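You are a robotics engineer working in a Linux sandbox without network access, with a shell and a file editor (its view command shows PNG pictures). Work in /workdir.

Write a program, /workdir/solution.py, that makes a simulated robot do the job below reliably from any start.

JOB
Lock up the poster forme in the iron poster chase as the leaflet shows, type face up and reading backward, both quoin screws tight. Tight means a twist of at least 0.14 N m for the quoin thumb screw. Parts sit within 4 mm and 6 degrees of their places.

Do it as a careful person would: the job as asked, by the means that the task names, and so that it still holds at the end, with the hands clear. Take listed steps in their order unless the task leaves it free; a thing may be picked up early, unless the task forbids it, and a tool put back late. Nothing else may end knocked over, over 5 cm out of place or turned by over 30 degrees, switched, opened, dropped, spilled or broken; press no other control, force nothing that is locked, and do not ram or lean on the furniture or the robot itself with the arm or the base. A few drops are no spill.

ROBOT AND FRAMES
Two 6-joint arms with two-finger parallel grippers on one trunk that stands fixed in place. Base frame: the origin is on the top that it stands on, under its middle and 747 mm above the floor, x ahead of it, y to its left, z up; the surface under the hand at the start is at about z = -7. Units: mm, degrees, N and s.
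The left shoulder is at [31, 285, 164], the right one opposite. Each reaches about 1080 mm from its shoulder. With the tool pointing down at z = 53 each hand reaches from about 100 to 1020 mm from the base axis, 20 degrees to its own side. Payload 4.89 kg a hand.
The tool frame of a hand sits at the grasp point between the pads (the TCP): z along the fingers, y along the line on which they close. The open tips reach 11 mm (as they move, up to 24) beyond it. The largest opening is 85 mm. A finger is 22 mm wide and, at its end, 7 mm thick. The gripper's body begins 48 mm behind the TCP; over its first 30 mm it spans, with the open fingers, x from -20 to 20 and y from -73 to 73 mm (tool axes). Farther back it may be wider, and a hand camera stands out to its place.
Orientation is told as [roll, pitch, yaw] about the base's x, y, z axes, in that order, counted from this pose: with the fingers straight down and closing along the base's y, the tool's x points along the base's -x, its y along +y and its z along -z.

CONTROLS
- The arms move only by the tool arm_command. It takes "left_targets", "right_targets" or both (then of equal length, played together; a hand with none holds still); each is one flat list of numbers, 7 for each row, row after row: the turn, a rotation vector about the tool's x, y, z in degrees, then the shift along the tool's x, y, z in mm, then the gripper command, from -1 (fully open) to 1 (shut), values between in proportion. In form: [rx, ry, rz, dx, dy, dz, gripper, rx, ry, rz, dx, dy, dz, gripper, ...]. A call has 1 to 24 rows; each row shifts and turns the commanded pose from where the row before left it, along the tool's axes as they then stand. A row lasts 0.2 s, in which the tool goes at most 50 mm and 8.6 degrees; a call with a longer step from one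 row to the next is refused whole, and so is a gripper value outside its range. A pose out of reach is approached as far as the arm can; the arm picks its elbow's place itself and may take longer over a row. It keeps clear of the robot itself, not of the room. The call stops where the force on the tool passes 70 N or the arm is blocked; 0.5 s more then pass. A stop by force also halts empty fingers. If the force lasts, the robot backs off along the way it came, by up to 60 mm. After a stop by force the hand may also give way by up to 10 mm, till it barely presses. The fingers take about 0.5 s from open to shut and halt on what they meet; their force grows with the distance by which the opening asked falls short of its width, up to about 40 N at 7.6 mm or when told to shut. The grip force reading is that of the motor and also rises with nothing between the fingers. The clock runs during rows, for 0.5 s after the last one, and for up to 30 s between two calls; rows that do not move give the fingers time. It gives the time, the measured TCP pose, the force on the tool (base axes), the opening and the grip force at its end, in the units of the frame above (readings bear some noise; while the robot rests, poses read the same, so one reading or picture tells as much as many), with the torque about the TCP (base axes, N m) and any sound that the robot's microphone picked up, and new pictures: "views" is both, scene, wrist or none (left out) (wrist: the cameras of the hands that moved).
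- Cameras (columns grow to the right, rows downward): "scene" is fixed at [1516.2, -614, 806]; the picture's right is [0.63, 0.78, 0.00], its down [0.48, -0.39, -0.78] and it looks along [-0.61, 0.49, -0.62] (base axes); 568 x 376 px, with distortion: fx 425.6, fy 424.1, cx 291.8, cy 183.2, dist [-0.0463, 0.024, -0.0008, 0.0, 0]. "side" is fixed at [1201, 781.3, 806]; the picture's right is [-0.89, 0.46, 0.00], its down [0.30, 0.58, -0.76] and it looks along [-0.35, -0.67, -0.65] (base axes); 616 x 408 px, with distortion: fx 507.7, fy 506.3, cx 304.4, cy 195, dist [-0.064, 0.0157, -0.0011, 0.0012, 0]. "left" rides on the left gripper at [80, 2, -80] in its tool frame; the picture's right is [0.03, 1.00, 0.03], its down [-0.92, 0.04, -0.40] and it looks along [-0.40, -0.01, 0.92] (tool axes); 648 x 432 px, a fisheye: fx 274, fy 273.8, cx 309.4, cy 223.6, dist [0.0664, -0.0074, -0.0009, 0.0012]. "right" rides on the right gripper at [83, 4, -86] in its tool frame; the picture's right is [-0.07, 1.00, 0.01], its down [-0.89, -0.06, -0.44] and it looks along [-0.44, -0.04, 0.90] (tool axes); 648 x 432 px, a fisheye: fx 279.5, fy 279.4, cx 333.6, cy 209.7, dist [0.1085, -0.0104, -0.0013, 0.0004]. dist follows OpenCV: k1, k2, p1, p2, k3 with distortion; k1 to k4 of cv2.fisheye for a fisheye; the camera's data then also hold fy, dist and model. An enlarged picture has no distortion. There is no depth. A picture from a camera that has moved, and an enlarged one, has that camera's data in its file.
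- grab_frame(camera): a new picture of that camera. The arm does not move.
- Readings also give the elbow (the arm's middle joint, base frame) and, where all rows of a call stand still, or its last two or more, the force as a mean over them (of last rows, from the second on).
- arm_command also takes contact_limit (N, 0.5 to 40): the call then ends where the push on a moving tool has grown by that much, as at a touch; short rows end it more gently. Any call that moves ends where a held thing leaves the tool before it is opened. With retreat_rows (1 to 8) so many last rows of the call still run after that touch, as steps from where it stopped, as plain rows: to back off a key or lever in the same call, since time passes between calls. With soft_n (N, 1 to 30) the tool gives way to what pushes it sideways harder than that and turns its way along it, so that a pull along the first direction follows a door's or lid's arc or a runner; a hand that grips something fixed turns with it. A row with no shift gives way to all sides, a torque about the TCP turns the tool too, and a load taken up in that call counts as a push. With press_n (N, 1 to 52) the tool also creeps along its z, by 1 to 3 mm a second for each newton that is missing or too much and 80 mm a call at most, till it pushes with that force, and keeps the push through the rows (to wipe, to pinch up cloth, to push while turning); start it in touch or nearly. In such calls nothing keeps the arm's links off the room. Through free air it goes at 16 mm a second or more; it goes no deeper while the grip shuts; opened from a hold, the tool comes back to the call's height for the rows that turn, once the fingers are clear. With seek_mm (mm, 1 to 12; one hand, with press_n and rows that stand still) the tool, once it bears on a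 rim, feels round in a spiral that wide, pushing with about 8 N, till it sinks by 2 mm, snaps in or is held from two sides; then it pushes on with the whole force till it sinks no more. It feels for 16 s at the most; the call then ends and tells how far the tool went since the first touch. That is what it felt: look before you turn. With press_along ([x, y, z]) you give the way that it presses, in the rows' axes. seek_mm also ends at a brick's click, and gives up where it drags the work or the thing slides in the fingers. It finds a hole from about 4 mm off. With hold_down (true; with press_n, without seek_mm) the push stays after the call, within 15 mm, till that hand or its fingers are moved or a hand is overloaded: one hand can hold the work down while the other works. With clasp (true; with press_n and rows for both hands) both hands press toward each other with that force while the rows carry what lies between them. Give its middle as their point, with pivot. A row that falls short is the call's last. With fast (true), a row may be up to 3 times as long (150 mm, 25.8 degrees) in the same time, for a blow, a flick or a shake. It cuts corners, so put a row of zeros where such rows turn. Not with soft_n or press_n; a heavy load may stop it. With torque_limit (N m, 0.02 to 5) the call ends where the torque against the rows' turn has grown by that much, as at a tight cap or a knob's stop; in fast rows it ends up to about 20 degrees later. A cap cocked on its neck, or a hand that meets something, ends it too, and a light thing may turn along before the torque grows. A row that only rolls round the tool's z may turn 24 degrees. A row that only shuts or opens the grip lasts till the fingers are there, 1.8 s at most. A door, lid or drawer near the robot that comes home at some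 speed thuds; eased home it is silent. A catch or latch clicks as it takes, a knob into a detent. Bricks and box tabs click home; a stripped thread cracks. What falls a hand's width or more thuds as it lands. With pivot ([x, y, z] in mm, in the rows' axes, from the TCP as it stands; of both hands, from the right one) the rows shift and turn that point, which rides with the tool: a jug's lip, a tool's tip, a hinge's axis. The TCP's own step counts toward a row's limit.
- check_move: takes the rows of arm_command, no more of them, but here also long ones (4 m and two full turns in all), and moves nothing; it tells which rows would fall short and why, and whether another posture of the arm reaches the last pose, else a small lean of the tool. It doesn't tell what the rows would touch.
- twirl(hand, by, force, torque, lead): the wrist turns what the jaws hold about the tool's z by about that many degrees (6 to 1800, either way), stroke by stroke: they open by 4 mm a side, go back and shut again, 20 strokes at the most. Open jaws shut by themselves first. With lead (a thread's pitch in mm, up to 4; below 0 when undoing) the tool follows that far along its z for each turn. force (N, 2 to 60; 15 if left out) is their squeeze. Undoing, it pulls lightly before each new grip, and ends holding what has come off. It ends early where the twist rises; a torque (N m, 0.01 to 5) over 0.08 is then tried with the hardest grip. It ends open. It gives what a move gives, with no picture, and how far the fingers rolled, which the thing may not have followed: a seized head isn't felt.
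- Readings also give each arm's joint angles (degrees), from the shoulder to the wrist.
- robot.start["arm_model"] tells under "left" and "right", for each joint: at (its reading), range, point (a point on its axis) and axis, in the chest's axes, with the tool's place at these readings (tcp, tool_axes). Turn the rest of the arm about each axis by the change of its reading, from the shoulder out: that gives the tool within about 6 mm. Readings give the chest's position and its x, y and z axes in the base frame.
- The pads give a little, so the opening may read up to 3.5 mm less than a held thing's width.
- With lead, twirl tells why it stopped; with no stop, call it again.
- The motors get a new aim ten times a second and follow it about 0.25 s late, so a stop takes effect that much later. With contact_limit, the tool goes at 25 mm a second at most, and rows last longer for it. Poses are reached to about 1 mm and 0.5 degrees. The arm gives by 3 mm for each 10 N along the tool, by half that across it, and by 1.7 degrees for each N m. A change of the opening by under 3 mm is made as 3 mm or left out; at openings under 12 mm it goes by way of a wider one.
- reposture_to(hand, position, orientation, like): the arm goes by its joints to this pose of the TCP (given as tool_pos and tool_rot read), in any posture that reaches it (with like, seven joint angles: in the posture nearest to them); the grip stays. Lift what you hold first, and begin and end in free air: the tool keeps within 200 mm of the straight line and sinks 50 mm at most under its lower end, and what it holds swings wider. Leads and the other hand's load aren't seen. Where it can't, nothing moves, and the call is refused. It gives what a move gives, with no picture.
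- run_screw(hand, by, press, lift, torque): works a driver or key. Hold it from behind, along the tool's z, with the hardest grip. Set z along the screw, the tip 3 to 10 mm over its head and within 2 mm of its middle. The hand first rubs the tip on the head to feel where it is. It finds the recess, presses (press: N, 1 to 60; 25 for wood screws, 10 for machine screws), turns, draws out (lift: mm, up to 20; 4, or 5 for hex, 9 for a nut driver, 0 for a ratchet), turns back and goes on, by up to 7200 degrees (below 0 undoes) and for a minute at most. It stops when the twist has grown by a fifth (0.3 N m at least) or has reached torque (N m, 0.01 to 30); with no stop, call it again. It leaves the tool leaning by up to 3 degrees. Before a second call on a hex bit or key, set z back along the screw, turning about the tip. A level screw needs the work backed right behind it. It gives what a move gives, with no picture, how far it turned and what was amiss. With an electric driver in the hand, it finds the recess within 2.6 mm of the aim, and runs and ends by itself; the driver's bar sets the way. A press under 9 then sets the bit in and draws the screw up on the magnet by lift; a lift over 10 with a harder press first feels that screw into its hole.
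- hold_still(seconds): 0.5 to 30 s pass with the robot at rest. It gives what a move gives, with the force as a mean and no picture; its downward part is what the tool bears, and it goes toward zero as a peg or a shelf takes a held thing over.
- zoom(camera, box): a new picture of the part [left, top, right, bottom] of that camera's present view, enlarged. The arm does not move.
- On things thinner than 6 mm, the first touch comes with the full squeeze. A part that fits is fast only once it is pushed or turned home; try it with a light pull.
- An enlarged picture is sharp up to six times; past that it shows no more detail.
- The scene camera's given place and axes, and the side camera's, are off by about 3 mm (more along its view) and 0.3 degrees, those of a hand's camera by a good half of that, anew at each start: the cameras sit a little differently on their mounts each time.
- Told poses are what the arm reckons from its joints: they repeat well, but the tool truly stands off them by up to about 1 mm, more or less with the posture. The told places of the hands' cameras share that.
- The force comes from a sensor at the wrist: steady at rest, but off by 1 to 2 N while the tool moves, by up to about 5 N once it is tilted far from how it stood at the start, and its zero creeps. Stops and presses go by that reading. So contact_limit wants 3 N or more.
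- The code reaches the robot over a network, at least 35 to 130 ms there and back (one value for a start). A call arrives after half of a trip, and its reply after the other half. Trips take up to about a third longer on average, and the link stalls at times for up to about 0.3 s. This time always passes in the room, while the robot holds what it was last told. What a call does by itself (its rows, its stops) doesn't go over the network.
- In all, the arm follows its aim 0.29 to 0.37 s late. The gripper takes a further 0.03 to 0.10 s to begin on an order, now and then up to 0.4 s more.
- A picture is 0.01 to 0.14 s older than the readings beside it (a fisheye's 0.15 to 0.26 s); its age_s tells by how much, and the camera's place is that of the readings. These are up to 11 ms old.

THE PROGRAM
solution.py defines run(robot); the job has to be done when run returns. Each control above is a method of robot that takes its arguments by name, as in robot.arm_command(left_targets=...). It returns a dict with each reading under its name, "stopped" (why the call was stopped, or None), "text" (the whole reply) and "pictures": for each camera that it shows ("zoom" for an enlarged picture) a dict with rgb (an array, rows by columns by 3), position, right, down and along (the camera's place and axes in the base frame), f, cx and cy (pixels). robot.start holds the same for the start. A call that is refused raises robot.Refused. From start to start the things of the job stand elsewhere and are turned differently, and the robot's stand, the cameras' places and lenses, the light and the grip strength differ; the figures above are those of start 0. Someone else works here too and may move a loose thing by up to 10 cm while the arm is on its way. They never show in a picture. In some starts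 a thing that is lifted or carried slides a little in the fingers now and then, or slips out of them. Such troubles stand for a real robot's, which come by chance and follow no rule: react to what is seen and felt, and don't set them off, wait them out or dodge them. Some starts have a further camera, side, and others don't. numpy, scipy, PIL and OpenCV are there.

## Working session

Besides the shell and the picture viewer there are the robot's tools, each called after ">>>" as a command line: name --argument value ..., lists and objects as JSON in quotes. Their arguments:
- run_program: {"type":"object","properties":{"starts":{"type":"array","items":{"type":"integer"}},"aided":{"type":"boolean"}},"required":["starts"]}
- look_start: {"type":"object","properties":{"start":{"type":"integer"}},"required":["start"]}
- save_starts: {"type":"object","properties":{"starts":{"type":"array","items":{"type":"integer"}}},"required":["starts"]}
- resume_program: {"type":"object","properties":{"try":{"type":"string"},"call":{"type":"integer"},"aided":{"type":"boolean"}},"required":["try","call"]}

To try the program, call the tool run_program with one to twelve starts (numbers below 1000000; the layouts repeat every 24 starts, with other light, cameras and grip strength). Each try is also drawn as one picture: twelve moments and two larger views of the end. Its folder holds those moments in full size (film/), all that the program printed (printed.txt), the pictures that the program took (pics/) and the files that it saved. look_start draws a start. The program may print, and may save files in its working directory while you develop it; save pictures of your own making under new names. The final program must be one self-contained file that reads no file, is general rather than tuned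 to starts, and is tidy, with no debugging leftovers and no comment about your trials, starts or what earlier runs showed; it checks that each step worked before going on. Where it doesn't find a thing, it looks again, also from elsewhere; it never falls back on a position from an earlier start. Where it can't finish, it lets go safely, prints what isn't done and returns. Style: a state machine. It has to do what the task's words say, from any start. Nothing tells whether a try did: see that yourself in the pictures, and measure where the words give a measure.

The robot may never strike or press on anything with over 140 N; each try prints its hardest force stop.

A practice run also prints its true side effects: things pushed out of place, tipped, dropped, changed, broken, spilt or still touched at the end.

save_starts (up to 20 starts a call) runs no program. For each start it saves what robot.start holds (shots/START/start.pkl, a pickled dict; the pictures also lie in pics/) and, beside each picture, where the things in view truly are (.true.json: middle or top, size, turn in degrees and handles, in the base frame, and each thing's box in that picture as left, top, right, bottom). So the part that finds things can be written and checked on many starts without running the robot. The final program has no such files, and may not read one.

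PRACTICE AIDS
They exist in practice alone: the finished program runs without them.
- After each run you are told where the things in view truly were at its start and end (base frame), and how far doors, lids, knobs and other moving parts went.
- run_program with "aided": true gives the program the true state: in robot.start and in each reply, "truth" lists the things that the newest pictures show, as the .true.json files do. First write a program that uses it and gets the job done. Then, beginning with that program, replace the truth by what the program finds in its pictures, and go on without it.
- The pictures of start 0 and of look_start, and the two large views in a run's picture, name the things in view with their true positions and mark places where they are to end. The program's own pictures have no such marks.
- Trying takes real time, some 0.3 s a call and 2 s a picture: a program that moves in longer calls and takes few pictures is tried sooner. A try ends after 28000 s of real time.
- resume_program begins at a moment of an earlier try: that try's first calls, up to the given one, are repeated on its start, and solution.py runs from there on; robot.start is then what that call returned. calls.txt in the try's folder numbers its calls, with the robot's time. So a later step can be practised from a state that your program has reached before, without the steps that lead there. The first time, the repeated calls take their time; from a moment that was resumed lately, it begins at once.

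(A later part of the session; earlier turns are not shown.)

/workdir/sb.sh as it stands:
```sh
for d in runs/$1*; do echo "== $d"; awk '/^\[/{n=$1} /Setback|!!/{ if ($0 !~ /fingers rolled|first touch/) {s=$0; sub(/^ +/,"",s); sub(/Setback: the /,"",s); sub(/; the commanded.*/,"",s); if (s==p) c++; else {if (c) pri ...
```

>>> run_program --starts '[276,277,278,279,280,281,282,284,285,286,287,291]'

```text
start 276: the program ran to its end; ended at 1992 s after 1090 calls; force stops 0; side effects: none; picture: runs/046_start276/film.png
truly, at the start (base frame, mm): poster letter p middle [682.0, -136.0, 5.0], turned -136.0 degrees; poster letter r middle [966.0, -192.0, 5.0], turned 152.0 degrees; poster letter i middle [769.0, -133.0, 5.0], turned 114.0 degrees; poster letter n middle [861.0, -150.0, 5.0], turned -114.0 degrees; poster letter t middle [953.0, 109.0, 5.0], turned -97.0 degrees; poster letter s middle [757.0, -335.0, 5.0], turned 77.0 degrees; poster letter a middle [685.0, -328.0, 5.0], turned -164.0 degrees; poster letter l middle [780.0, -238.0, 5.0], turned 35.0 degrees; poster letter e middle [1046.0, -246.0, 5.0], turned 8.0 degrees; beech furniture stick middle [814.0, 558.0, 1.0], turned -10.0 degrees; beech furniture stick middle [771.0, 250.0, 1.0], turned 29.0 degrees; brass rule middle [952.0, 12.0, 5.0], turned 123.0 degrees; red side stick middle [727.0, -470.0, 1.0], turned 141.0 degrees; steel quoin middle [970.0, 270.0, 5.0], turned -107.0 degrees; steel quoin middle [690.0, 277.0, 5.0], turned 75.0 degrees; quoin thumb screw middle [692.0, 421.0, 6.0], turned 94.0 degrees
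truly, at the end (base frame, mm): poster letter p middle [728.0, 57.0, 17.0], turned 88.0 degrees; poster letter r middle [727.0, 26.0, 17.0], turned 88.0 degrees; poster letter i middle [726.0, 2.0, 17.0], turned -92.0 degrees; poster letter n middle [725.0, -24.0, 17.0], turned 88.0 degrees; poster letter t middle [724.0, -56.0, 17.0], turned 88.0 degrees; poster letter s middle [791.0, 53.0, 17.0], turned 88.0 degrees; poster letter a middle [790.0, 14.0, 17.0], turned 88.0 degrees; poster letter l middle [789.0, -22.0, 17.0], turned 88.0 degrees; poster letter e middle [788.0, -56.0, 17.0], turned 88.0 degrees; beech furniture stick middle [824.0, -2.0, 13.0], turned -92.0 degrees; beech furniture stick middle [691.0, 2.0, 13.0], turned 88.0 degrees; brass rule middle [758.0, 0.0, 17.0], turned -92.0 degrees; red side stick middle [771.0, 82.0, 13.0], turned 177.0 degrees; steel quoin middle [844.0, -3.0, 17.0], turned 87.0 degrees; steel quoin middle [772.0, 100.0, 17.0], turned -3.0 degrees; quoin thumb screw middle [772.0, 100.0, 29.0], turned -143.0 degrees
locked {1: 3, 9: 6, 15: 2}

start 277: the program ran to its end; ended at 2199 s after 1080 calls; force stops 0; side effects: none; picture: runs/046_start277/film.png
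truly, at the start (base frame, mm): poster letter p middle [855.0, -563.0, 7.0], turned 129.0 degrees; poster letter r middle [741.0, -281.0, 7.0], turned 124.0 degrees; poster letter i middle [672.0, -278.0, 7.0], turned 166.0 degrees; poster letter n middle [880.0, -357.0, 7.0], turned 96.0 degrees; poster letter t middle [952.0, -412.0, 7.0], turned -13.0 degrees; poster letter s middle [814.0, -236.0, 7.0], turned -6.0 degrees; poster letter a middle [951.0, -171.0, 7.0], turned -148.0 degrees; poster letter l middle [923.0, -285.0, 7.0], turned -49.0 degrees; poster letter e middle [973.0, -66.0, 7.0], turned -44.0 degrees; beech furniture stick middle [702.0, 409.0, 4.0], turned -93.0 degrees; beech furniture stick middle [698.0, 212.0, 4.0], turned 102.0 degrees; brass rule middle [932.0, 432.0, 7.0], turned -76.0 degrees; red side stick middle [1028.0, 105.0, 4.0], turned -70.0 degrees; steel quoin middle [874.0, 214.0, 8.0], turned 88.0 degrees; steel quoin middle [773.0, -433.0, 8.0], turned -170.0 degrees; quoin thumb screw middle [741.0, 104.0, 9.0], turned -145.0 degrees
truly, at the end (base frame, mm): poster letter p middle [736.0, 2.0, 19.0], turned 91.0 degrees; poster letter r middle [737.0, -29.0, 19.0], turned 91.0 degrees; poster letter i middle [738.0, -53.0, 19.0], turned -89.0 degrees; poster letter n middle [738.0, -77.0, 19.0], turned 91.0 degrees; poster letter t middle [739.0, -108.0, 19.0], turned 91.0 degrees; poster letter s middle [798.0, 1.0, 19.0], turned 91.0 degrees; poster letter a middle [799.0, -36.0, 19.0], turned 91.0 degrees; poster letter l middle [800.0, -72.0, 19.0], turned 91.0 degrees; poster letter e middle [801.0, -105.0, 19.0], turned 91.0 degrees; beech furniture stick middle [704.0, -53.0, 16.0], turned -89.0 degrees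; beech furniture stick middle [832.0, -50.0, 16.0], turned 91.0 degrees; brass rule middle [769.0, -52.0, 19.0], turned 91.0 degrees; red side stick middle [778.0, 27.0, 16.0], turned 1.0 degrees; steel quoin middle [776.0, 46.0, 20.0], turned 1.0 degrees; steel quoin middle [852.0, -50.0, 20.0], turned 90.0 degrees; quoin thumb screw middle [776.0, 46.0, 31.0], turned 91.0 degrees
locked {7: 2, 8: 3, 11: 4}

start 278: the program ran to its end; ended at 338 s after 187 calls; force stops 0; side effects: none; picture: runs/046_start278/film.png
truly, at the start (base frame, mm): poster letter p middle [661.0, -225.0, 7.0], turned -35.0 degrees; poster letter r middle [760.0, -462.0, 7.0], turned -154.0 degrees; poster letter i middle [836.0, -372.0, 7.0], turned -48.0 degrees; poster letter n middle [732.0, -253.0, 7.0], turned -18.0 degrees; poster letter t middle [828.0, -231.0, 7.0], turned -31.0 degrees; poster letter s middle [954.0, -60.0, 7.0], turned 92.0 degrees; poster letter a middle [694.0, -326.0, 7.0], turned 79.0 degrees; poster letter l middle [837.0, -508.0, 7.0], turned 38.0 degrees; poster letter e middle [1002.0, -202.0, 7.0], turned -43.0 degrees; beech furniture stick middle [941.0, 42.0, 3.0], turned -58.0 degrees; beech furniture stick middle [701.0, 419.0, 3.0], turned 50.0 degrees; brass rule middle [787.0, 206.0, 7.0], turned 119.0 degrees; red side stick middle [709.0, 187.0, 3.0], turned -87.0 degrees; steel quoin middle [982.0, 162.0, 7.0], turned 0.0 degrees; steel quoin middle [679.0, -506.0, 7.0], turned 91.0 degrees; quoin thumb screw middle [665.0, 308.0, 9.0], turned -171.0 degrees
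truly, at the end (base frame, mm): poster letter p middle [661.0, -225.0, 7.0], turned -35.0 degrees; poster letter r middle [760.0, -462.0, 7.0], turned -154.0 degrees; poster letter i middle [836.0, -372.0, 7.0], turned -48.0 degrees; poster letter n middle [710.0, -94.0, 19.0], turned 88.0 degrees; poster letter t middle [712.0, -125.0, 19.0], turned 88.0 degrees; poster letter s middle [954.0, -60.0, 7.0], turned 92.0 degrees; poster letter a middle [694.0, -326.0, 7.0], turned 79.0 degrees; poster letter l middle [837.0, -508.0, 7.0], turned 38.0 degrees; poster letter e middle [1002.0, -202.0, 7.0], turned -43.0 degrees; beech furniture stick middle [941.0, 42.0, 3.0], turned -58.0 degrees; beech furniture stick middle [678.0, -67.0, 15.0], turned 88.0 degrees; brass rule middle [787.0, 206.0, 7.0], turned 119.0 degrees; red side stick middle [709.0, 187.0, 3.0], turned -87.0 degrees; steel quoin middle [982.0, 162.0, 7.0], turned 0.0 degrees; steel quoin middle [679.0, -506.0, 7.0], turned 91.0 degrees; quoin thumb screw middle [665.0, 308.0, 9.0], turned -171.0 degrees
Not done: the letter I is not in its place {3: 19}

start 279: the program ran to its end; ended at 56 s after 34 calls; force stops 0; side effects: none; picture: runs/046_start279/film.png
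truly, at the start (base frame, mm): poster letter p middle [874.0, -364.0, 9.0], turned 130.0 degrees; poster letter r middle [666.0, -331.0, 9.0], turned -155.0 degrees; poster letter i middle [703.0, -466.0, 9.0], turned 160.0 degrees; poster letter n middle [704.0, -248.0, 9.0], turned -164.0 degrees; poster letter t middle [884.0, -442.0, 9.0], turned 75.0 degrees; poster letter s middle [641.0, -250.0, 9.0], turned 95.0 degrees; poster letter a middle [928.0, -105.0, 9.0], turned -156.0 degrees; poster letter l middle [905.0, -252.0, 9.0], turned 146.0 degrees; poster letter e middle [829.0, -259.0, 9.0], turned -79.0 degrees; beech furniture stick middle [962.0, 66.0, 6.0], turned 154.0 degrees; beech furniture stick middle [708.0, 138.0, 6.0], turned 70.0 degrees; brass rule middle [855.0, 427.0, 9.0], turned -138.0 degrees; red side stick middle [610.0, 166.0, 6.0], turned 97.0 degrees; steel quoin middle [834.0, 249.0, 10.0], turned -150.0 degrees; steel quoin middle [784.0, -566.0, 10.0], turned 154.0 degrees; quoin thumb screw middle [615.0, 332.0, 11.0], turned 68.0 degrees
truly, at the end (base frame, mm): poster letter p middle [874.0, -364.0, 9.0], turned 130.0 degrees; poster letter r middle [666.0, -331.0, 9.0], turned -155.0 degrees; poster letter i middle [703.0, -466.0, 9.0], turned 160.0 degrees; poster letter n middle [704.0, -248.0, 9.0], turned -164.0 degrees; poster letter t middle [884.0, -442.0, 9.0], turned 75.0 degrees; poster letter s middle [641.0, -250.0, 9.0], turned 95.0 degrees; poster letter a middle [928.0, -105.0, 9.0], turned -156.0 degrees; poster letter l middle [905.0, -252.0, 9.0], turned 146.0 degrees; poster letter e middle [829.0, -259.0, 9.0], turned -79.0 degrees; beech furniture stick middle [962.0, 66.0, 6.0], turned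 154.0 degrees; beech furniture stick middle [708.0, 138.0, 6.0], turned 70.0 degrees; brass rule middle [855.0, 427.0, 9.0], turned -138.0 degrees; red side stick middle [610.0, 166.0, 6.0], turned 97.0 degrees; steel quoin middle [834.0, 249.0, 10.0], turned -150.0 degrees; steel quoin middle [784.0, -566.0, 10.0], turned 154.0 degrees; quoin thumb screw middle [615.0, 332.0, 11.0], turned 68.0 degrees
Not done: the chase was not found {0: 21}

start 280: the program ran to its end; ended at 503 s after 261 calls; force stops 0; side effects: none; picture: runs/046_start280/film.png
truly, at the start (base frame, mm): poster letter p middle [824.0, -278.0, 9.0], turned -179.0 degrees; poster letter r middle [665.0, -300.0, 9.0], turned -157.0 degrees; poster letter i middle [1027.0, -258.0, 9.0], turned -24.0 degrees; poster letter n middle [579.0, -43.0, 9.0], turned -110.0 degrees; poster letter t middle [835.0, -383.0, 9.0], turned 115.0 degrees; poster letter s middle [792.0, -210.0, 9.0], turned 20.0 degrees; poster letter a middle [906.0, -450.0, 9.0], turned -7.0 degrees; poster letter l middle [922.0, -210.0, 9.0], turned 169.0 degrees; poster letter e middle [672.0, -379.0, 9.0], turned 4.0 degrees; beech furniture stick middle [951.0, 116.0, 5.0], turned 51.0 degrees; beech furniture stick middle [778.0, 198.0, 5.0], turned 54.0 degrees; brass rule middle [702.0, 464.0, 9.0], turned -121.0 degrees; red side stick middle [680.0, 201.0, 5.0], turned 95.0 degrees; steel quoin middle [997.0, 372.0, 9.0], turned -35.0 degrees; steel quoin middle [742.0, -524.0, 9.0], turned 4.0 degrees; quoin thumb screw middle [876.0, 278.0, 11.0], turned -5.0 degrees
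truly, at the end (base frame, mm): poster letter p middle [824.0, -278.0, 9.0], turned -179.0 degrees; poster letter r middle [665.0, -300.0, 9.0], turned -157.0 degrees; poster letter i middle [939.0, -244.0, 9.0], turned -39.0 degrees; poster letter n middle [724.0, -61.0, 20.0], turned 89.0 degrees; poster letter t middle [723.0, -93.0, 20.0], turned 89.0 degrees; poster letter s middle [792.0, -210.0, 9.0], turned 20.0 degrees; poster letter a middle [906.0, -450.0, 9.0], turned -7.0 degrees; poster letter l middle [922.0, -210.0, 9.0], turned 169.0 degrees; poster letter e middle [672.0, -379.0, 9.0], turned 4.0 degrees; beech furniture stick middle [951.0, 116.0, 5.0], turned 51.0 degrees; beech furniture stick middle [692.0, -38.0, 17.0], turned -91.0 degrees; brass rule middle [709.0, -228.0, 9.0], turned 135.0 degrees; red side stick middle [680.0, 201.0, 5.0], turned 95.0 degrees; steel quoin middle [997.0, 372.0, 9.0], turned -35.0 degrees; steel quoin middle [742.0, -524.0, 9.0], turned 4.0 degrees; quoin thumb screw middle [876.0, 278.0, 11.0], turned -5.0 degrees
Not done: the letter I is not in its place {1: 2, 3: 19}

start 281: the program ran to its end; ended at 1692 s after 831 calls; force stops 0; side effects: none; picture: runs/046_start281/film.png
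truly, at the start (base frame, mm): poster letter p middle [933.0, -464.0, 2.0], turned -50.0 degrees; poster letter r middle [975.0, -355.0, 2.0], turned -25.0 degrees; poster letter i middle [982.0, -160.0, 2.0], turned -161.0 degrees; poster letter n middle [857.0, -360.0, 2.0], turned 134.0 degrees; poster letter t middle [782.0, -603.0, 2.0], turned -127.0 degrees; poster letter s middle [674.0, -423.0, 2.0], turned -136.0 degrees; poster letter a middle [740.0, -314.0, 2.0], turned 16.0 degrees; poster letter l middle [664.0, -331.0, 2.0], turned -24.0 degrees; poster letter e middle [785.0, -458.0, 2.0], turned -63.0 degrees; beech furniture stick middle [938.0, 179.0, -1.0], turned 72.0 degrees; beech furniture stick middle [1021.0, 1.0, -1.0], turned -124.0 degrees; brass rule middle [709.0, 126.0, 2.0], turned 107.0 degrees; red side stick middle [649.0, 134.0, -1.0], turned 89.0 degrees; steel quoin middle [827.0, 111.0, 3.0], turned 84.0 degrees; steel quoin middle [743.0, -517.0, 3.0], turned 179.0 degrees; quoin thumb screw middle [961.0, 376.0, 4.0], turned 42.0 degrees
truly, at the end (base frame, mm): poster letter p middle [700.0, -79.0, 15.0], turned 89.0 degrees; poster letter r middle [699.0, -112.0, 15.0], turned 89.0 degrees; poster letter i middle [699.0, -137.0, 15.0], turned -91.0 degrees; poster letter n middle [699.0, -163.0, 15.0], turned 89.0 degrees; poster letter t middle [698.0, -196.0, 15.0], turned 89.0 degrees; poster letter s middle [765.0, -82.0, 15.0], turned 89.0 degrees; poster letter a middle [765.0, -122.0, 15.0], turned 89.0 degrees; poster letter l middle [764.0, -160.0, 15.0], turned 89.0 degrees; poster letter e middle [764.0, -194.0, 15.0], turned 89.0 degrees; beech furniture stick middle [664.0, -137.0, 11.0], turned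 89.0 degrees; beech furniture stick middle [800.0, -138.0, 11.0], turned -91.0 degrees; brass rule middle [732.0, -137.0, 15.0], turned 89.0 degrees; red side stick middle [745.0, -54.0, 11.0], turned -1.0 degrees; steel quoin middle [746.0, -34.0, 16.0], turned 179.0 degrees; steel quoin middle [821.0, -138.0, 16.0], turned -92.0 degrees; quoin thumb screw middle [821.0, -138.0, 28.0], turned 41.0 degrees
locked {}

start 282: the program ran to its end; ended at 306 s after 182 calls; force stops 0; side effects: none; picture: runs/046_start282/film.png
truly, at the start (base frame, mm): poster letter p middle [917.0, -360.0, 5.0], turned -31.0 degrees; poster letter r middle [807.0, -341.0, 5.0], turned -50.0 degrees; poster letter i middle [941.0, -430.0, 5.0], turned 170.0 degrees; poster letter n middle [888.0, -281.0, 5.0], turned 83.0 degrees; poster letter t middle [721.0, -510.0, 5.0], turned -58.0 degrees; poster letter s middle [731.0, -261.0, 5.0], turned -150.0 degrees; poster letter a middle [801.0, -244.0, 5.0], turned -21.0 degrees; poster letter l middle [949.0, -126.0, 5.0], turned -20.0 degrees; poster letter e middle [663.0, -269.0, 5.0], turned -86.0 degrees; beech furniture stick middle [747.0, 184.0, 2.0], turned 77.0 degrees; beech furniture stick middle [901.0, 87.0, 2.0], turned -83.0 degrees; brass rule middle [808.0, 209.0, 5.0], turned 101.0 degrees; red side stick middle [704.0, 214.0, 2.0], turned 86.0 degrees; steel quoin middle [830.0, 515.0, 6.0], turned 159.0 degrees; steel quoin middle [807.0, -164.0, 6.0], turned -18.0 degrees; quoin thumb screw middle [963.0, 68.0, 7.0], turned -157.0 degrees
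truly, at the end (base frame, mm): poster letter p middle [917.0, -360.0, 5.0], turned -31.0 degrees; poster letter r middle [807.0, -341.0, 5.0], turned -50.0 degrees; poster letter i middle [941.0, -430.0, 5.0], turned 170.0 degrees; poster letter n middle [731.0, -41.0, 17.0], turned 87.0 degrees; poster letter t middle [729.0, -71.0, 17.0], turned 87.0 degrees; poster letter s middle [731.0, -261.0, 5.0], turned -150.0 degrees; poster letter a middle [801.0, -244.0, 5.0], turned -21.0 degrees; poster letter l middle [949.0, -126.0, 5.0], turned -20.0 degrees; poster letter e middle [663.0, -269.0, 5.0], turned -86.0 degrees; beech furniture stick middle [701.0, -16.0, 13.0], turned -93.0 degrees; beech furniture stick middle [901.0, 87.0, 2.0], turned -83.0 degrees; brass rule middle [808.0, 209.0, 5.0], turned 101.0 degrees; red side stick middle [704.0, 214.0, 2.0], turned 86.0 degrees; steel quoin middle [830.0, 515.0, 6.0], turned 159.0 degrees; steel quoin middle [807.0, -164.0, 6.0], turned -18.0 degrees; quoin thumb screw middle [963.0, 68.0, 7.0], turned -157.0 degrees
Not done: the letter I is not in its place {3: 19}

start 284: the program ran to its end; ended at 470 s after 272 calls; force stops 0; side effects: none; picture: runs/046_start284/film.png
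truly, at the start (base frame, mm): poster letter p middle [877.0, -322.0, 11.0], turned 139.0 degrees; poster letter r middle [1031.0, -125.0, 11.0], turned -119.0 degrees; poster letter i middle [663.0, -343.0, 11.0], turned 45.0 degrees; poster letter n middle [861.0, -214.0, 11.0], turned 106.0 degrees; poster letter t middle [766.0, -175.0, 11.0], turned -3.0 degrees; poster letter s middle [681.0, -229.0, 11.0], turned -125.0 degrees; poster letter a middle [994.0, -47.0, 11.0], turned 98.0 degrees; poster letter l middle [801.0, -340.0, 11.0], turned -162.0 degrees; poster letter e middle [798.0, -269.0, 11.0], turned -95.0 degrees; beech furniture stick middle [840.0, 215.0, 7.0], turned 84.0 degrees; beech furniture stick middle [1015.0, 272.0, 7.0], turned -148.0 degrees; brass rule middle [959.0, 137.0, 11.0], turned -62.0 degrees; red side stick middle [785.0, 234.0, 7.0], turned 78.0 degrees; steel quoin middle [889.0, 533.0, 11.0], turned 10.0 degrees; steel quoin middle [862.0, -452.0, 11.0], turned 7.0 degrees; quoin thumb screw middle [942.0, 370.0, 13.0], turned -128.0 degrees
truly, at the end (base frame, mm): poster letter p middle [877.0, -322.0, 11.0], turned 139.0 degrees; poster letter r middle [1004.0, -241.0, 11.0], turned -97.0 degrees; poster letter i middle [663.0, -343.0, 11.0], turned 45.0 degrees; poster letter n middle [742.0, -37.0, 22.0], turned 85.0 degrees; poster letter t middle [739.0, -67.0, 22.0], turned 85.0 degrees; poster letter s middle [681.0, -229.0, 11.0], turned -125.0 degrees; poster letter a middle [974.0, -174.0, 11.0], turned 72.0 degrees; poster letter l middle [801.0, -340.0, 11.0], turned -162.0 degrees; poster letter e middle [798.0, -269.0, 11.0], turned -95.0 degrees; beech furniture stick middle [711.0, -9.0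, 19.0], turned -95.0 degrees; beech furniture stick middle [1015.0, 272.0, 7.0], turned -148.0 degrees; brass rule middle [893.0, 259.0, 11.0], turned -65.0 degrees; red side stick middle [754.0, 237.0, 7.0], turned 85.0 degrees; steel quoin middle [889.0, 533.0, 11.0], turned 10.0 degrees; steel quoin middle [862.0, -452.0, 11.0], turned 7.0 degrees; quoin thumb screw middle [942.0, 370.0, 13.0], turned -128.0 degrees
Not done: the letter I is not in its place {1: 2, 3: 19}

start 285: the program ran to its end; ended at 1136 s after 601 calls; force stops 0; side effects: none; picture: runs/046_start285/film.png
truly, at the start (base frame, mm): poster letter p middle [1072.0, -89.0, 6.0], turned -85.0 degrees; poster letter r middle [755.0, -176.0, 6.0], turned 26.0 degrees; poster letter i middle [999.0, -101.0, 6.0], turned 68.0 degrees; poster letter n middle [739.0, -435.0, 6.0], turned 49.0 degrees; poster letter t middle [911.0, -373.0, 6.0], turned -62.0 degrees; poster letter s middle [950.0, -33.0, 6.0], turned 70.0 degrees; poster letter a middle [786.0, -84.0, 6.0], turned -99.0 degrees; poster letter l middle [906.0, -111.0, 6.0], turned 139.0 degrees; poster letter e middle [729.0, -270.0, 6.0], turned 74.0 degrees; beech furniture stick middle [759.0, 356.0, 2.0], turned -89.0 degrees; beech furniture stick middle [974.0, 78.0, 2.0], turned -85.0 degrees; brass rule middle [802.0, 285.0, 6.0], turned 87.0 degrees; red side stick middle [697.0, 464.0, 2.0], turned 98.0 degrees; steel quoin middle [877.0, 294.0, 6.0], turned -93.0 degrees; steel quoin middle [841.0, -283.0, 6.0], turned -34.0 degrees; quoin thumb screw middle [847.0, 393.0, 7.0], turned -158.0 degrees
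truly, at the end (base frame, mm): poster letter p middle [957.0, -207.0, 6.0], turned -63.0 degrees; poster letter r middle [756.0, -176.0, 6.0], turned 26.0 degrees; poster letter i middle [887.0, -245.0, 6.0], turned 21.0 degrees; poster letter n middle [747.0, 32.0, 17.0], turned 92.0 degrees; poster letter t middle [749.0, 3.0, 17.0], turned 92.0 degrees; poster letter s middle [950.0, -33.0, 6.0], turned 70.0 degrees; poster letter a middle [786.0, -83.0, 6.0], turned -99.0 degrees; poster letter l middle [906.0, -111.0, 6.0], turned 139.0 degrees; poster letter e middle [729.0, -270.0, 6.0], turned 74.0 degrees; beech furniture stick middle [715.0, 54.0, 13.0], turned -88.0 degrees; beech furniture stick middle [974.0, 78.0, 2.0], turned -85.0 degrees; brass rule middle [802.0, 285.0, 6.0], turned 87.0 degrees; red side stick middle [856.0, 285.0, 2.0], turned 92.0 degrees; steel quoin middle [727.0, 255.0, 6.0], turned -43.0 degrees; steel quoin middle [841.0, -283.0, 6.0], turned -34.0 degrees; quoin thumb screw middle [847.0, 394.0, 7.0], turned -158.0 degrees
Not done: the letter I is not in its place {1: 9, 2: 3, 3: 19}

start 286: the program ran to its end; ended at 2168 s after 1102 calls; force stops 0; side effects: none; picture: runs/046_start286/film.png
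truly, at the start (base frame, mm): poster letter p middle [1009.0, -109.0, 7.0], turned -154.0 degrees; poster letter r middle [700.0, -276.0, 7.0], turned 16.0 degrees; poster letter i middle [752.0, -514.0, 7.0], turned -174.0 degrees; poster letter n middle [901.0, -358.0, 7.0], turned -112.0 degrees; poster letter t middle [967.0, -513.0, 7.0], turned 166.0 degrees; poster letter s middle [1011.0, -255.0, 7.0], turned 79.0 degrees; poster letter a middle [798.0, -268.0, 7.0], turned 75.0 degrees; poster letter l middle [962.0, -378.0, 7.0], turned 4.0 degrees; poster letter e middle [993.0, -192.0, 7.0], turned -18.0 degrees; beech furniture stick middle [842.0, 139.0, 3.0], turned -92.0 degrees; beech furniture stick middle [682.0, 134.0, 3.0], turned -89.0 degrees; brass rule middle [1027.0, 299.0, 7.0], turned -75.0 degrees; red side stick middle [742.0, 189.0, 3.0], turned -105.0 degrees; steel quoin middle [790.0, 434.0, 7.0], turned 144.0 degrees; steel quoin middle [808.0, -407.0, 7.0], turned -69.0 degrees; quoin thumb screw middle [872.0, 245.0, 9.0], turned 167.0 degrees
truly, at the end (base frame, mm): poster letter p middle [758.0, -49.0, 18.0], turned 92.0 degrees; poster letter r middle [759.0, -78.0, 18.0], turned 92.0 degrees; poster letter i middle [759.0, -101.0, 18.0], turned -88.0 degrees; poster letter n middle [760.0, -124.0, 18.0], turned 92.0 degrees; poster letter t middle [761.0, -154.0, 18.0], turned 92.0 degrees; poster letter s middle [817.0, -49.0, 18.0], turned 92.0 degrees; poster letter a middle [818.0, -85.0, 18.0], turned 92.0 degrees; poster letter l middle [819.0, -118.0, 18.0], turned 92.0 degrees; poster letter e middle [820.0, -150.0, 18.0], turned 92.0 degrees; beech furniture stick middle [728.0, -102.0, 15.0], turned 92.0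 degrees; beech furniture stick middle [850.0, -98.0, 15.0], turned 92.0 degrees; brass rule middle [789.0, -100.0, 18.0], turned -88.0 degrees; red side stick middle [796.0, -25.0, 15.0], turned -178.0 degrees; steel quoin middle [796.0, -7.0, 19.0], turned -179.0 degrees; steel quoin middle [868.0, -98.0, 19.0], turned 91.0 degrees; quoin thumb screw middle [796.0, -7.0, 30.0], turned 163.0 degrees
locked {5: 3, 6: 2, 10: 3, 13: 2}

start 287: the program ran to its end; ended at 2136 s after 1200 calls; force stops 0; side effects: none; picture: runs/046_start287/film.png
truly, at the start (base frame, mm): poster letter p middle [929.0, -56.0, 11.0], turned -112.0 degrees; poster letter r middle [792.0, -218.0, 11.0], turned 49.0 degrees; poster letter i middle [897.0, -371.0, 11.0], turned -94.0 degrees; poster letter n middle [866.0, -193.0, 11.0], turned -80.0 degrees; poster letter t middle [702.0, -509.0, 11.0], turned -91.0 degrees; poster letter s middle [870.0, -527.0, 11.0], turned 31.0 degrees; poster letter a middle [683.0, -242.0, 11.0], turned 24.0 degrees; poster letter l middle [752.0, -284.0, 11.0], turned 61.0 degrees; poster letter e middle [907.0, -276.0, 11.0], turned -78.0 degrees; beech furniture stick middle [1001.0, 111.0, 8.0], turned 109.0 degrees; beech furniture stick middle [777.0, 182.0, 8.0], turned 76.0 degrees; brass rule middle [736.0, 425.0, 11.0], turned 91.0 degrees; red side stick middle [685.0, 215.0, 8.0], turned -94.0 degrees; steel quoin middle [866.0, 154.0, 12.0], turned 84.0 degrees; steel quoin middle [686.0, -376.0, 12.0], turned -5.0 degrees; quoin thumb screw middle [895.0, 48.0, 13.0], turned 143.0 degrees
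truly, at the end (base frame, mm): poster letter p middle [723.0, 0.0, 24.0], turned 87.0 degrees; poster letter r middle [721.0, -32.0, 24.0], turned 87.0 degrees; poster letter i middle [719.0, -56.0, 24.0], turned -93.0 degrees; poster letter n middle [718.0, -81.0, 24.0], turned 87.0 degrees; poster letter t middle [716.0, -113.0, 24.0], turned 87.0 degrees; poster letter s middle [785.0, -7.0, 24.0], turned 87.0 degrees; poster letter a middle [783.0, -45.0, 24.0], turned 87.0 degrees; poster letter l middle [781.0, -81.0, 24.0], turned 87.0 degrees; poster letter e middle [779.0, -114.0, 24.0], turned 87.0 degrees; beech furniture stick middle [816.0, -62.0, 20.0], turned -93.0 degrees; beech furniture stick middle [685.0, -54.0, 20.0], turned 87.0 degrees; brass rule middle [751.0, -58.0, 24.0], turned 87.0 degrees; red side stick middle [767.0, 21.0, 20.0], turned 176.0 degrees; steel quoin middle [766.0, 40.0, 24.0], turned -4.0 degrees; steel quoin middle [836.0, -63.0, 24.0], turned 86.0 degrees; quoin thumb screw middle [836.0, -63.0, 36.0], turned 83.0 degrees
locked {5: 3, 7: 2, 13: 2}

start 291: the program ran to its end; ended at 1887 s after 1019 calls; force stops 0; side effects: none; picture: runs/046_start291/film.png
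truly, at the start (base frame, mm): poster letter p middle [905.0, -445.0, 9.0], turned 137.0 degrees; poster letter r middle [696.0, -293.0, 9.0], turned -7.0 degrees; poster letter i middle [815.0, -258.0, 9.0], turned 97.0 degrees; poster letter n middle [954.0, -318.0, 9.0], turned -137.0 degrees; poster letter t middle [800.0, -472.0, 9.0], turned -17.0 degrees; poster letter s middle [678.0, -369.0, 9.0], turned -63.0 degrees; poster letter a middle [974.0, -159.0, 9.0], turned -81.0 degrees; poster letter l middle [776.0, -321.0, 9.0], turned 5.0 degrees; poster letter e middle [983.0, -467.0, 9.0], turned -13.0 degrees; beech furniture stick middle [886.0, 147.0, 5.0], turned 90.0 degrees; beech furniture stick middle [998.0, 333.0, 5.0], turned 6.0 degrees; brass rule middle [834.0, 142.0, 9.0], turned 84.0 degrees; red side stick middle [762.0, 121.0, 5.0], turned -83.0 degrees; steel quoin middle [1041.0, -40.0, 9.0], turned 83.0 degrees; steel quoin middle [784.0, -593.0, 9.0], turned -37.0 degrees; quoin thumb screw middle [841.0, 390.0, 11.0], turned 126.0 degrees
truly, at the end (base frame, mm): poster letter p middle [751.0, -71.0, 21.0], turned 83.0 degrees; poster letter r middle [747.0, -101.0, 21.0], turned 83.0 degrees; poster letter i middle [745.0, -125.0, 21.0], turned -97.0 degrees; poster letter n middle [742.0, -149.0, 21.0], turned 83.0 degrees; poster letter t middle [738.0, -179.0, 21.0], turned 83.0 degrees; poster letter s middle [811.0, -80.0, 21.0], turned 83.0 degrees; poster letter a middle [807.0, -117.0, 21.0], turned 83.0 degrees; poster letter l middle [803.0, -152.0, 21.0], turned 83.0 degrees; poster letter e middle [799.0, -184.0, 21.0], turned 83.0 degrees; beech furniture stick middle [838.0, -135.0, 17.0], turned 83.0 degrees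; beech furniture stick middle [712.0, -121.0, 17.0], turned -97.0 degrees; brass rule middle [775.0, -128.0, 21.0], turned 83.0 degrees; red side stick middle [794.0, -51.0, 17.0], turned -8.0 degrees; steel quoin middle [796.0, -34.0, 21.0], turned -7.0 degrees; steel quoin middle [857.0, -138.0, 21.0], turned 83.0 degrees; quoin thumb screw middle [857.0, -138.0, 33.0], turned 85.0 degrees
locked {7: 3, 12: 2}
```

```bash
cd /workdir && wc -l src/* && diff -r /tmp/src_045 src; grep -n "class Setting" -A75 src/60_grasps.py
```

```text
   135 src/10_geometry.py
   145 src/20_models.py
   113 src/30_views.py
   106 src/32_search.py
    90 src/34_fixtures.py
   222 src/36_parts.py
   205 src/40_kinematics.py
   134 src/45_arm.py
   197 src/48_bench.py
   113 src/50_rig.py
   439 src/60_grasps.py
   207 src/65_raking.py
   253 src/70_skills.py
   404 src/80_job.py
  2763 total
diff -r /tmp/src_045/36_parts.py src/36_parts.py
153c153,156
<     """The letter, if any, that suits the views better than this one at its pose; it is given that spot."""
---
>     """The letter, if any, that suits the views better than this one at its pose.
> 
>     It is given that spot if it was lost, or else if it shows there clearly.
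>     """
161c164,165
<     other.pose, other.home = found, False
---
>     if other.pose is None or rival > CLEAR:
>         other.pose, other.home = found, False
diff -r /tmp/src_045/60_grasps.py src/60_grasps.py
110c110
<     nudges: tuple = ((0, 0),)  # shifts to try in turn if it doesn't go down
---
>     nudges: tuple = ((0, 0),)  # the shifts at which to lower it, to be tried in turn
122c122
<         nudges, slid, drop, start = ((0, 0), (2.5, 0), (6, 0)), True, 0.0, [2.5, -gap, 0]
---
>         nudges, slid, drop, start = ((3.5, 0), (6, 0), (9.5, 0)), True, 0.0, [-1, -gap, 0]
diff -r /tmp/src_045/70_skills.py src/70_skills.py
138c138
<             arm.feel(part.place[:3, 0] * -(5 + nudge[0]), 3, 1.0)
---
>             arm.feel(part.place[:3, 0] * -(1.5 + nudge[0]), 3, 1.0)
diff -r /tmp/src_045/80_job.py src/80_job.py
191c191
<         """Look for a lost part: round the spot where it was last seen, and then all over the bench."""
---
>         """Look for a lost part: round the spot where it was last seen, then with empty hands all over the bench."""
196c196,198
<         for spot in spots:
---
>         for index, spot in enumerate(spots):
>             if index > 2 and self.busy_arm:
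>                 return self.free_hand(self.busy_arm)
106:class Setting:
107-    """How a part goes into the chase: the grasps that suit, and the poses at which it is let go."""
108-    grasps: list
109-    poses: list
110-    nudges: tuple = ((0, 0),)  # the shifts at which to lower it, to be tried in turn
111-    slid: bool = False
112-    drop: float = 0.0
113-
114-    @staticmethod
115-    def of(part, bench, gap):
116-        """Most parts are slid along their row in the jaws, a gap for a finger off, to be pushed across it later.
117-
118-        The last two sticks have no such room and are let go just over it; a quoin is held by its boss.
119-        """
120-        (_, width, height), scale = 2 * part.shape.solids[0].half, bench.scale
121-        tilts, offsets, yaws, spins, tip = (0, -9, 9, -18, 18, -27, 27), (0, -12, 12), (0,), (0, 180), 2.5
122-        nudges, slid, drop, start = ((3.5, 0), (6, 0), (9.5, 0)), True, 0.0, [-1, -gap, 0]
123-        if part.kind in GLYPHS:
124-            offsets, spins = (0, -5, 5), (0, 180) if part.kind == "I" else (0,)
125-        elif part.kind == "quoin":
126-            width, tip, slid, start = 2 * scale * BOSS_RADIUS, height + 1.2, False, 0 * X
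127-            tilts, offsets, yaws = (0, -6, 6), (0,), (0, 90)
128-            nudges = ((0, 0), (0, -0.9), (0, 0.9), (-1, 0), (1, 0))
129-        elif part.kind == "screw":
130-            grasps = head_grasps(part, range(0, 180, 30), (0, -15, 15, -30, 30, -45, 45, -55, 55))
131-            return Setting(grasps, [part.place @ turn(Z * spin) for spin in range(0, 360, 20)])
132-        elif part in map(first, bench.locks()):
133-            tip, slid = height - SHALLOW, False
134-            drop = scale * TYPE_HIGH + 1.2 - tip
135-            nudges, start = ((0, 0), (0, -2)), [3.5, -3, drop] if part.kind == "beech stick" else [0, -5.5, drop]
136-        grasps = [Grasp(turn(Z * yaw) @ shift(X * offset) @ bite(width, tip, tilt, flip), width,
137-                        abs(tilt) + abs(offset) + yaw / 6)
138-                  for yaw, offset, tilt, flip in itertools.product(yaws, offsets, tilts, (0, 180))]
139-        return Setting(grasps, [part.place @ flat(*start, spin) for spin in spins], nudges, slid, drop)
140-
141-
142-@dataclass
143-class Move:
144-    """One hand takes a part to a pose: its place, given a setting, or else a stage. With no goal it keeps it.
145-
146-    Given an onward move, the goal is in the air, where the other hand takes the part over.
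147-    """
148-    arm: Arm
149-    part: Part
150-    grasp: Grasp
151-    goal: np.ndarray
152-    cost: float = 0.0
153-    setting: Setting = None
154-    onward: "Move" = None
155-
156-
157-class Planner:
158-    def __init__(self, rig):
159-        self.rig, self.bench = rig, rig.bench
160-        self.margin = MARGIN
161-        self.reached = {}
162-        self.failed = []  # poses of the tool at which a part could not be taken
163-        self.blocked = []  # boxes where a part could not be put down
164-
165-    def in_reach(self, part, pose=None):
166-        """Whether a hand could take the part, where it lies or at a pose, if no other part were in the way."""
167-        pose = part.pose if pose is None else pose
168-        key = part.kind, pose.tobytes()
169-        if key not in self.reached:
170-            rest = Part(part.kind, part.shape, pose).rest
171-            grasps = carrying_grasps(part, rest) + leaning_grasps(part, rest)
172-            self.reached[key] = any(self.costs(arm, part, [pose], grasps, 8, 8, self.bench.parts).min() < np.inf
173-                                    for arm in self.rig.arms)
174-        return self.reached[key]
175-
176-    def costs(self, arm, part, poses, grasps, spare=6.0, margin=6.0, without=()):
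177-        """For each pose of the part and each grasp, how awkward it is; infinite where it can't be."""
178-        space, table = self.rig.space(arm, [part, *without]), np.full((len(poses), len(grasps)), np.inf)
179-        for width in {grasp.width for grasp in grasps}:
180-            which = [index for index, grasp in enumerate(grasps) if grasp.width == width]
181-            tools = (np.array(poses)[:, None] @ np.array([grasps[index].pose for index in which])).reshape(-1, 4, 4)
```

```bash
cd /workdir && cat runs/046_start279/log.txt | cut -c1-220 | head -120; bash sb.sh 046 | cut -c1-220 | head -100
```

```text
[0] GET_BEARINGS None t 0.0
chase 0.85 0.87 0.00 0.00
card 0.844 0.964 0.0 0.0 229.7 310.3 -11.9
card 0.785 0.963 0.0 0.0 -243.8 136.5 -11.9
[8] MEASURE_CHASE None t 6.7
  !! 9 the left upper arm leant on something, up to 31 N stopped in row 4 (left hand): the arm was blocked (upper arm on something outside); the commanded pose is now the measured one
Setback: the left arm was blocked.
[9] RECOVER None t 14.3
[9] GET_BEARINGS None t 14.3
  !! 10 the left upper arm leant on something, up to 13 N
  !! 11 the left upper arm leant on something, up to 23 N
chase 0.85 0.87 0.84 0.69
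card 0.844 0.965 0.0 0.0 229.8 310.4 -11.9
card 0.806 0.966 0.0 0.0 -243.2 136.1 -11.9
[17] MEASURE_CHASE None t 18.6
  !! 18 the left upper arm leant on something, up to 84 N stopped in row 3 (left hand): the arm was blocked (upper arm on something outside); the commanded pose is now the measured one
Setback: the left arm was blocked.
[18] RECOVER None t 29.4
[18] GET_BEARINGS None t 29.4
  !! 19 the left upper arm leant on something, up to 39 N
  !! 20 the left upper arm leant on something, up to 63 N
  !! 23 the left upper arm leant on something, up to 28 N
  !! 25 the left upper arm leant on something, up to 23 N
chase 0.85 0.87 0.89 0.81
card 0.843 0.964 0.0 0.0 243.8 319.9 -11.8
card 0.774 0.972 0.0 0.0 -227.5 144.1 -11.8
[26] MEASURE_CHASE None t 33.7
  !! 27 the left upper arm leant on something, up to 83 N stopped in row 3 (left hand): the arm was blocked (upper arm on something outside); the commanded pose is now the measured one
Setback: the left arm was blocked.
[27] RECOVER None t 46.7
[27] GET_BEARINGS None t 46.7
  !! 28 the left upper arm leant on something, up to 65 N
  !! 29 the left upper arm leant on something, up to 81 N stopped in row 1 (left hand): the arm was blocked (upper arm on something outside); the commanded pose is now the measured one
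Setback: the left arm was blocked.
[29] LEAVE None t 48.8
  !! 30 the left upper arm leant on something, up to 25 N
  !! 31 the left upper arm leant on something, up to 10 N
  !! 32 the left upper arm leant on something, up to 9 N
Not done: the chase was not found.
== runs/046_start276
[591] fingers met something beside the letter A. x4
[844] screw is not where it was.
== runs/046_start277
[497] letter L is not where it was. x2
[639] !! 648 stopped in row 3 (left hand): the held thing left the tool
[639] quoin has slipped out of the jaws.
== runs/046_start278
[183] Setback: no hand can get the I to its place. x15
== runs/046_start279
[8] !! 9 the left upper arm leant on something, up to 31 N stopped in row 4 (left hand): the arm was blocked (upper arm on something outside)
[8] left arm was blocked.
[9] !! 10 the left upper arm leant on something, up to 13 N
[9] !! 11 the left upper arm leant on something, up to 23 N
[17] !! 18 the left upper arm leant on something, up to 84 N stopped in row 3 (left hand): the arm was blocked (upper arm on something outside)
[17] left arm was blocked.
[18] !! 19 the left upper arm leant on something, up to 39 N
[18] !! 20 the left upper arm leant on something, up to 63 N
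[18] !! 23 the left upper arm leant on something, up to 28 N
[18] !! 25 the left upper arm leant on something, up to 23 N
[26] !! 27 the left upper arm leant on something, up to 83 N stopped in row 3 (left hand): the arm was blocked (upper arm on something outside)
[26] left arm was blocked.
[27] !! 28 the left upper arm leant on something, up to 65 N
[27] !! 29 the left upper arm leant on something, up to 81 N stopped in row 1 (left hand): the arm was blocked (upper arm on something outside)
[27] left arm was blocked.
[29] !! 30 the left upper arm leant on something, up to 25 N
[29] !! 31 the left upper arm leant on something, up to 10 N
[29] !! 32 the left upper arm leant on something, up to 9 N
== runs/046_start280
[257] Setback: no hand can get the I to its place. x15
== runs/046_start281

== runs/046_start282
[178] Setback: no hand can get the I to its place. x15
== runs/046_start284
[268] Setback: no hand can get the I to its place. x15
== runs/046_start285
[180] !! 192 heard: thud stopped in row 12 (left hand): the held thing left the tool
[180] side stick has slipped out of the jaws.
[218] !! 232 stopped in row 5 (right hand): the held thing left the tool
[218] side stick has slipped out of the jaws.
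[541] letter N does not lie as it was thought to.
[545] !! 554 stopped in row 3 (right hand): the held thing left the tool
[545] letter N has slipped out of the jaws.
[597] Setback: no hand can get the I to its place. x15
== runs/046_start286
[489] Setback: there is no room round the rule.
[659] letter S is not where it was.
[833] quoin does not go down into the chase.
== runs/046_start287
[319] letter P is not where it was.
[817] quoin does not go down into the chase.
== runs/046_start291
[684] side stick is not where it was.
```

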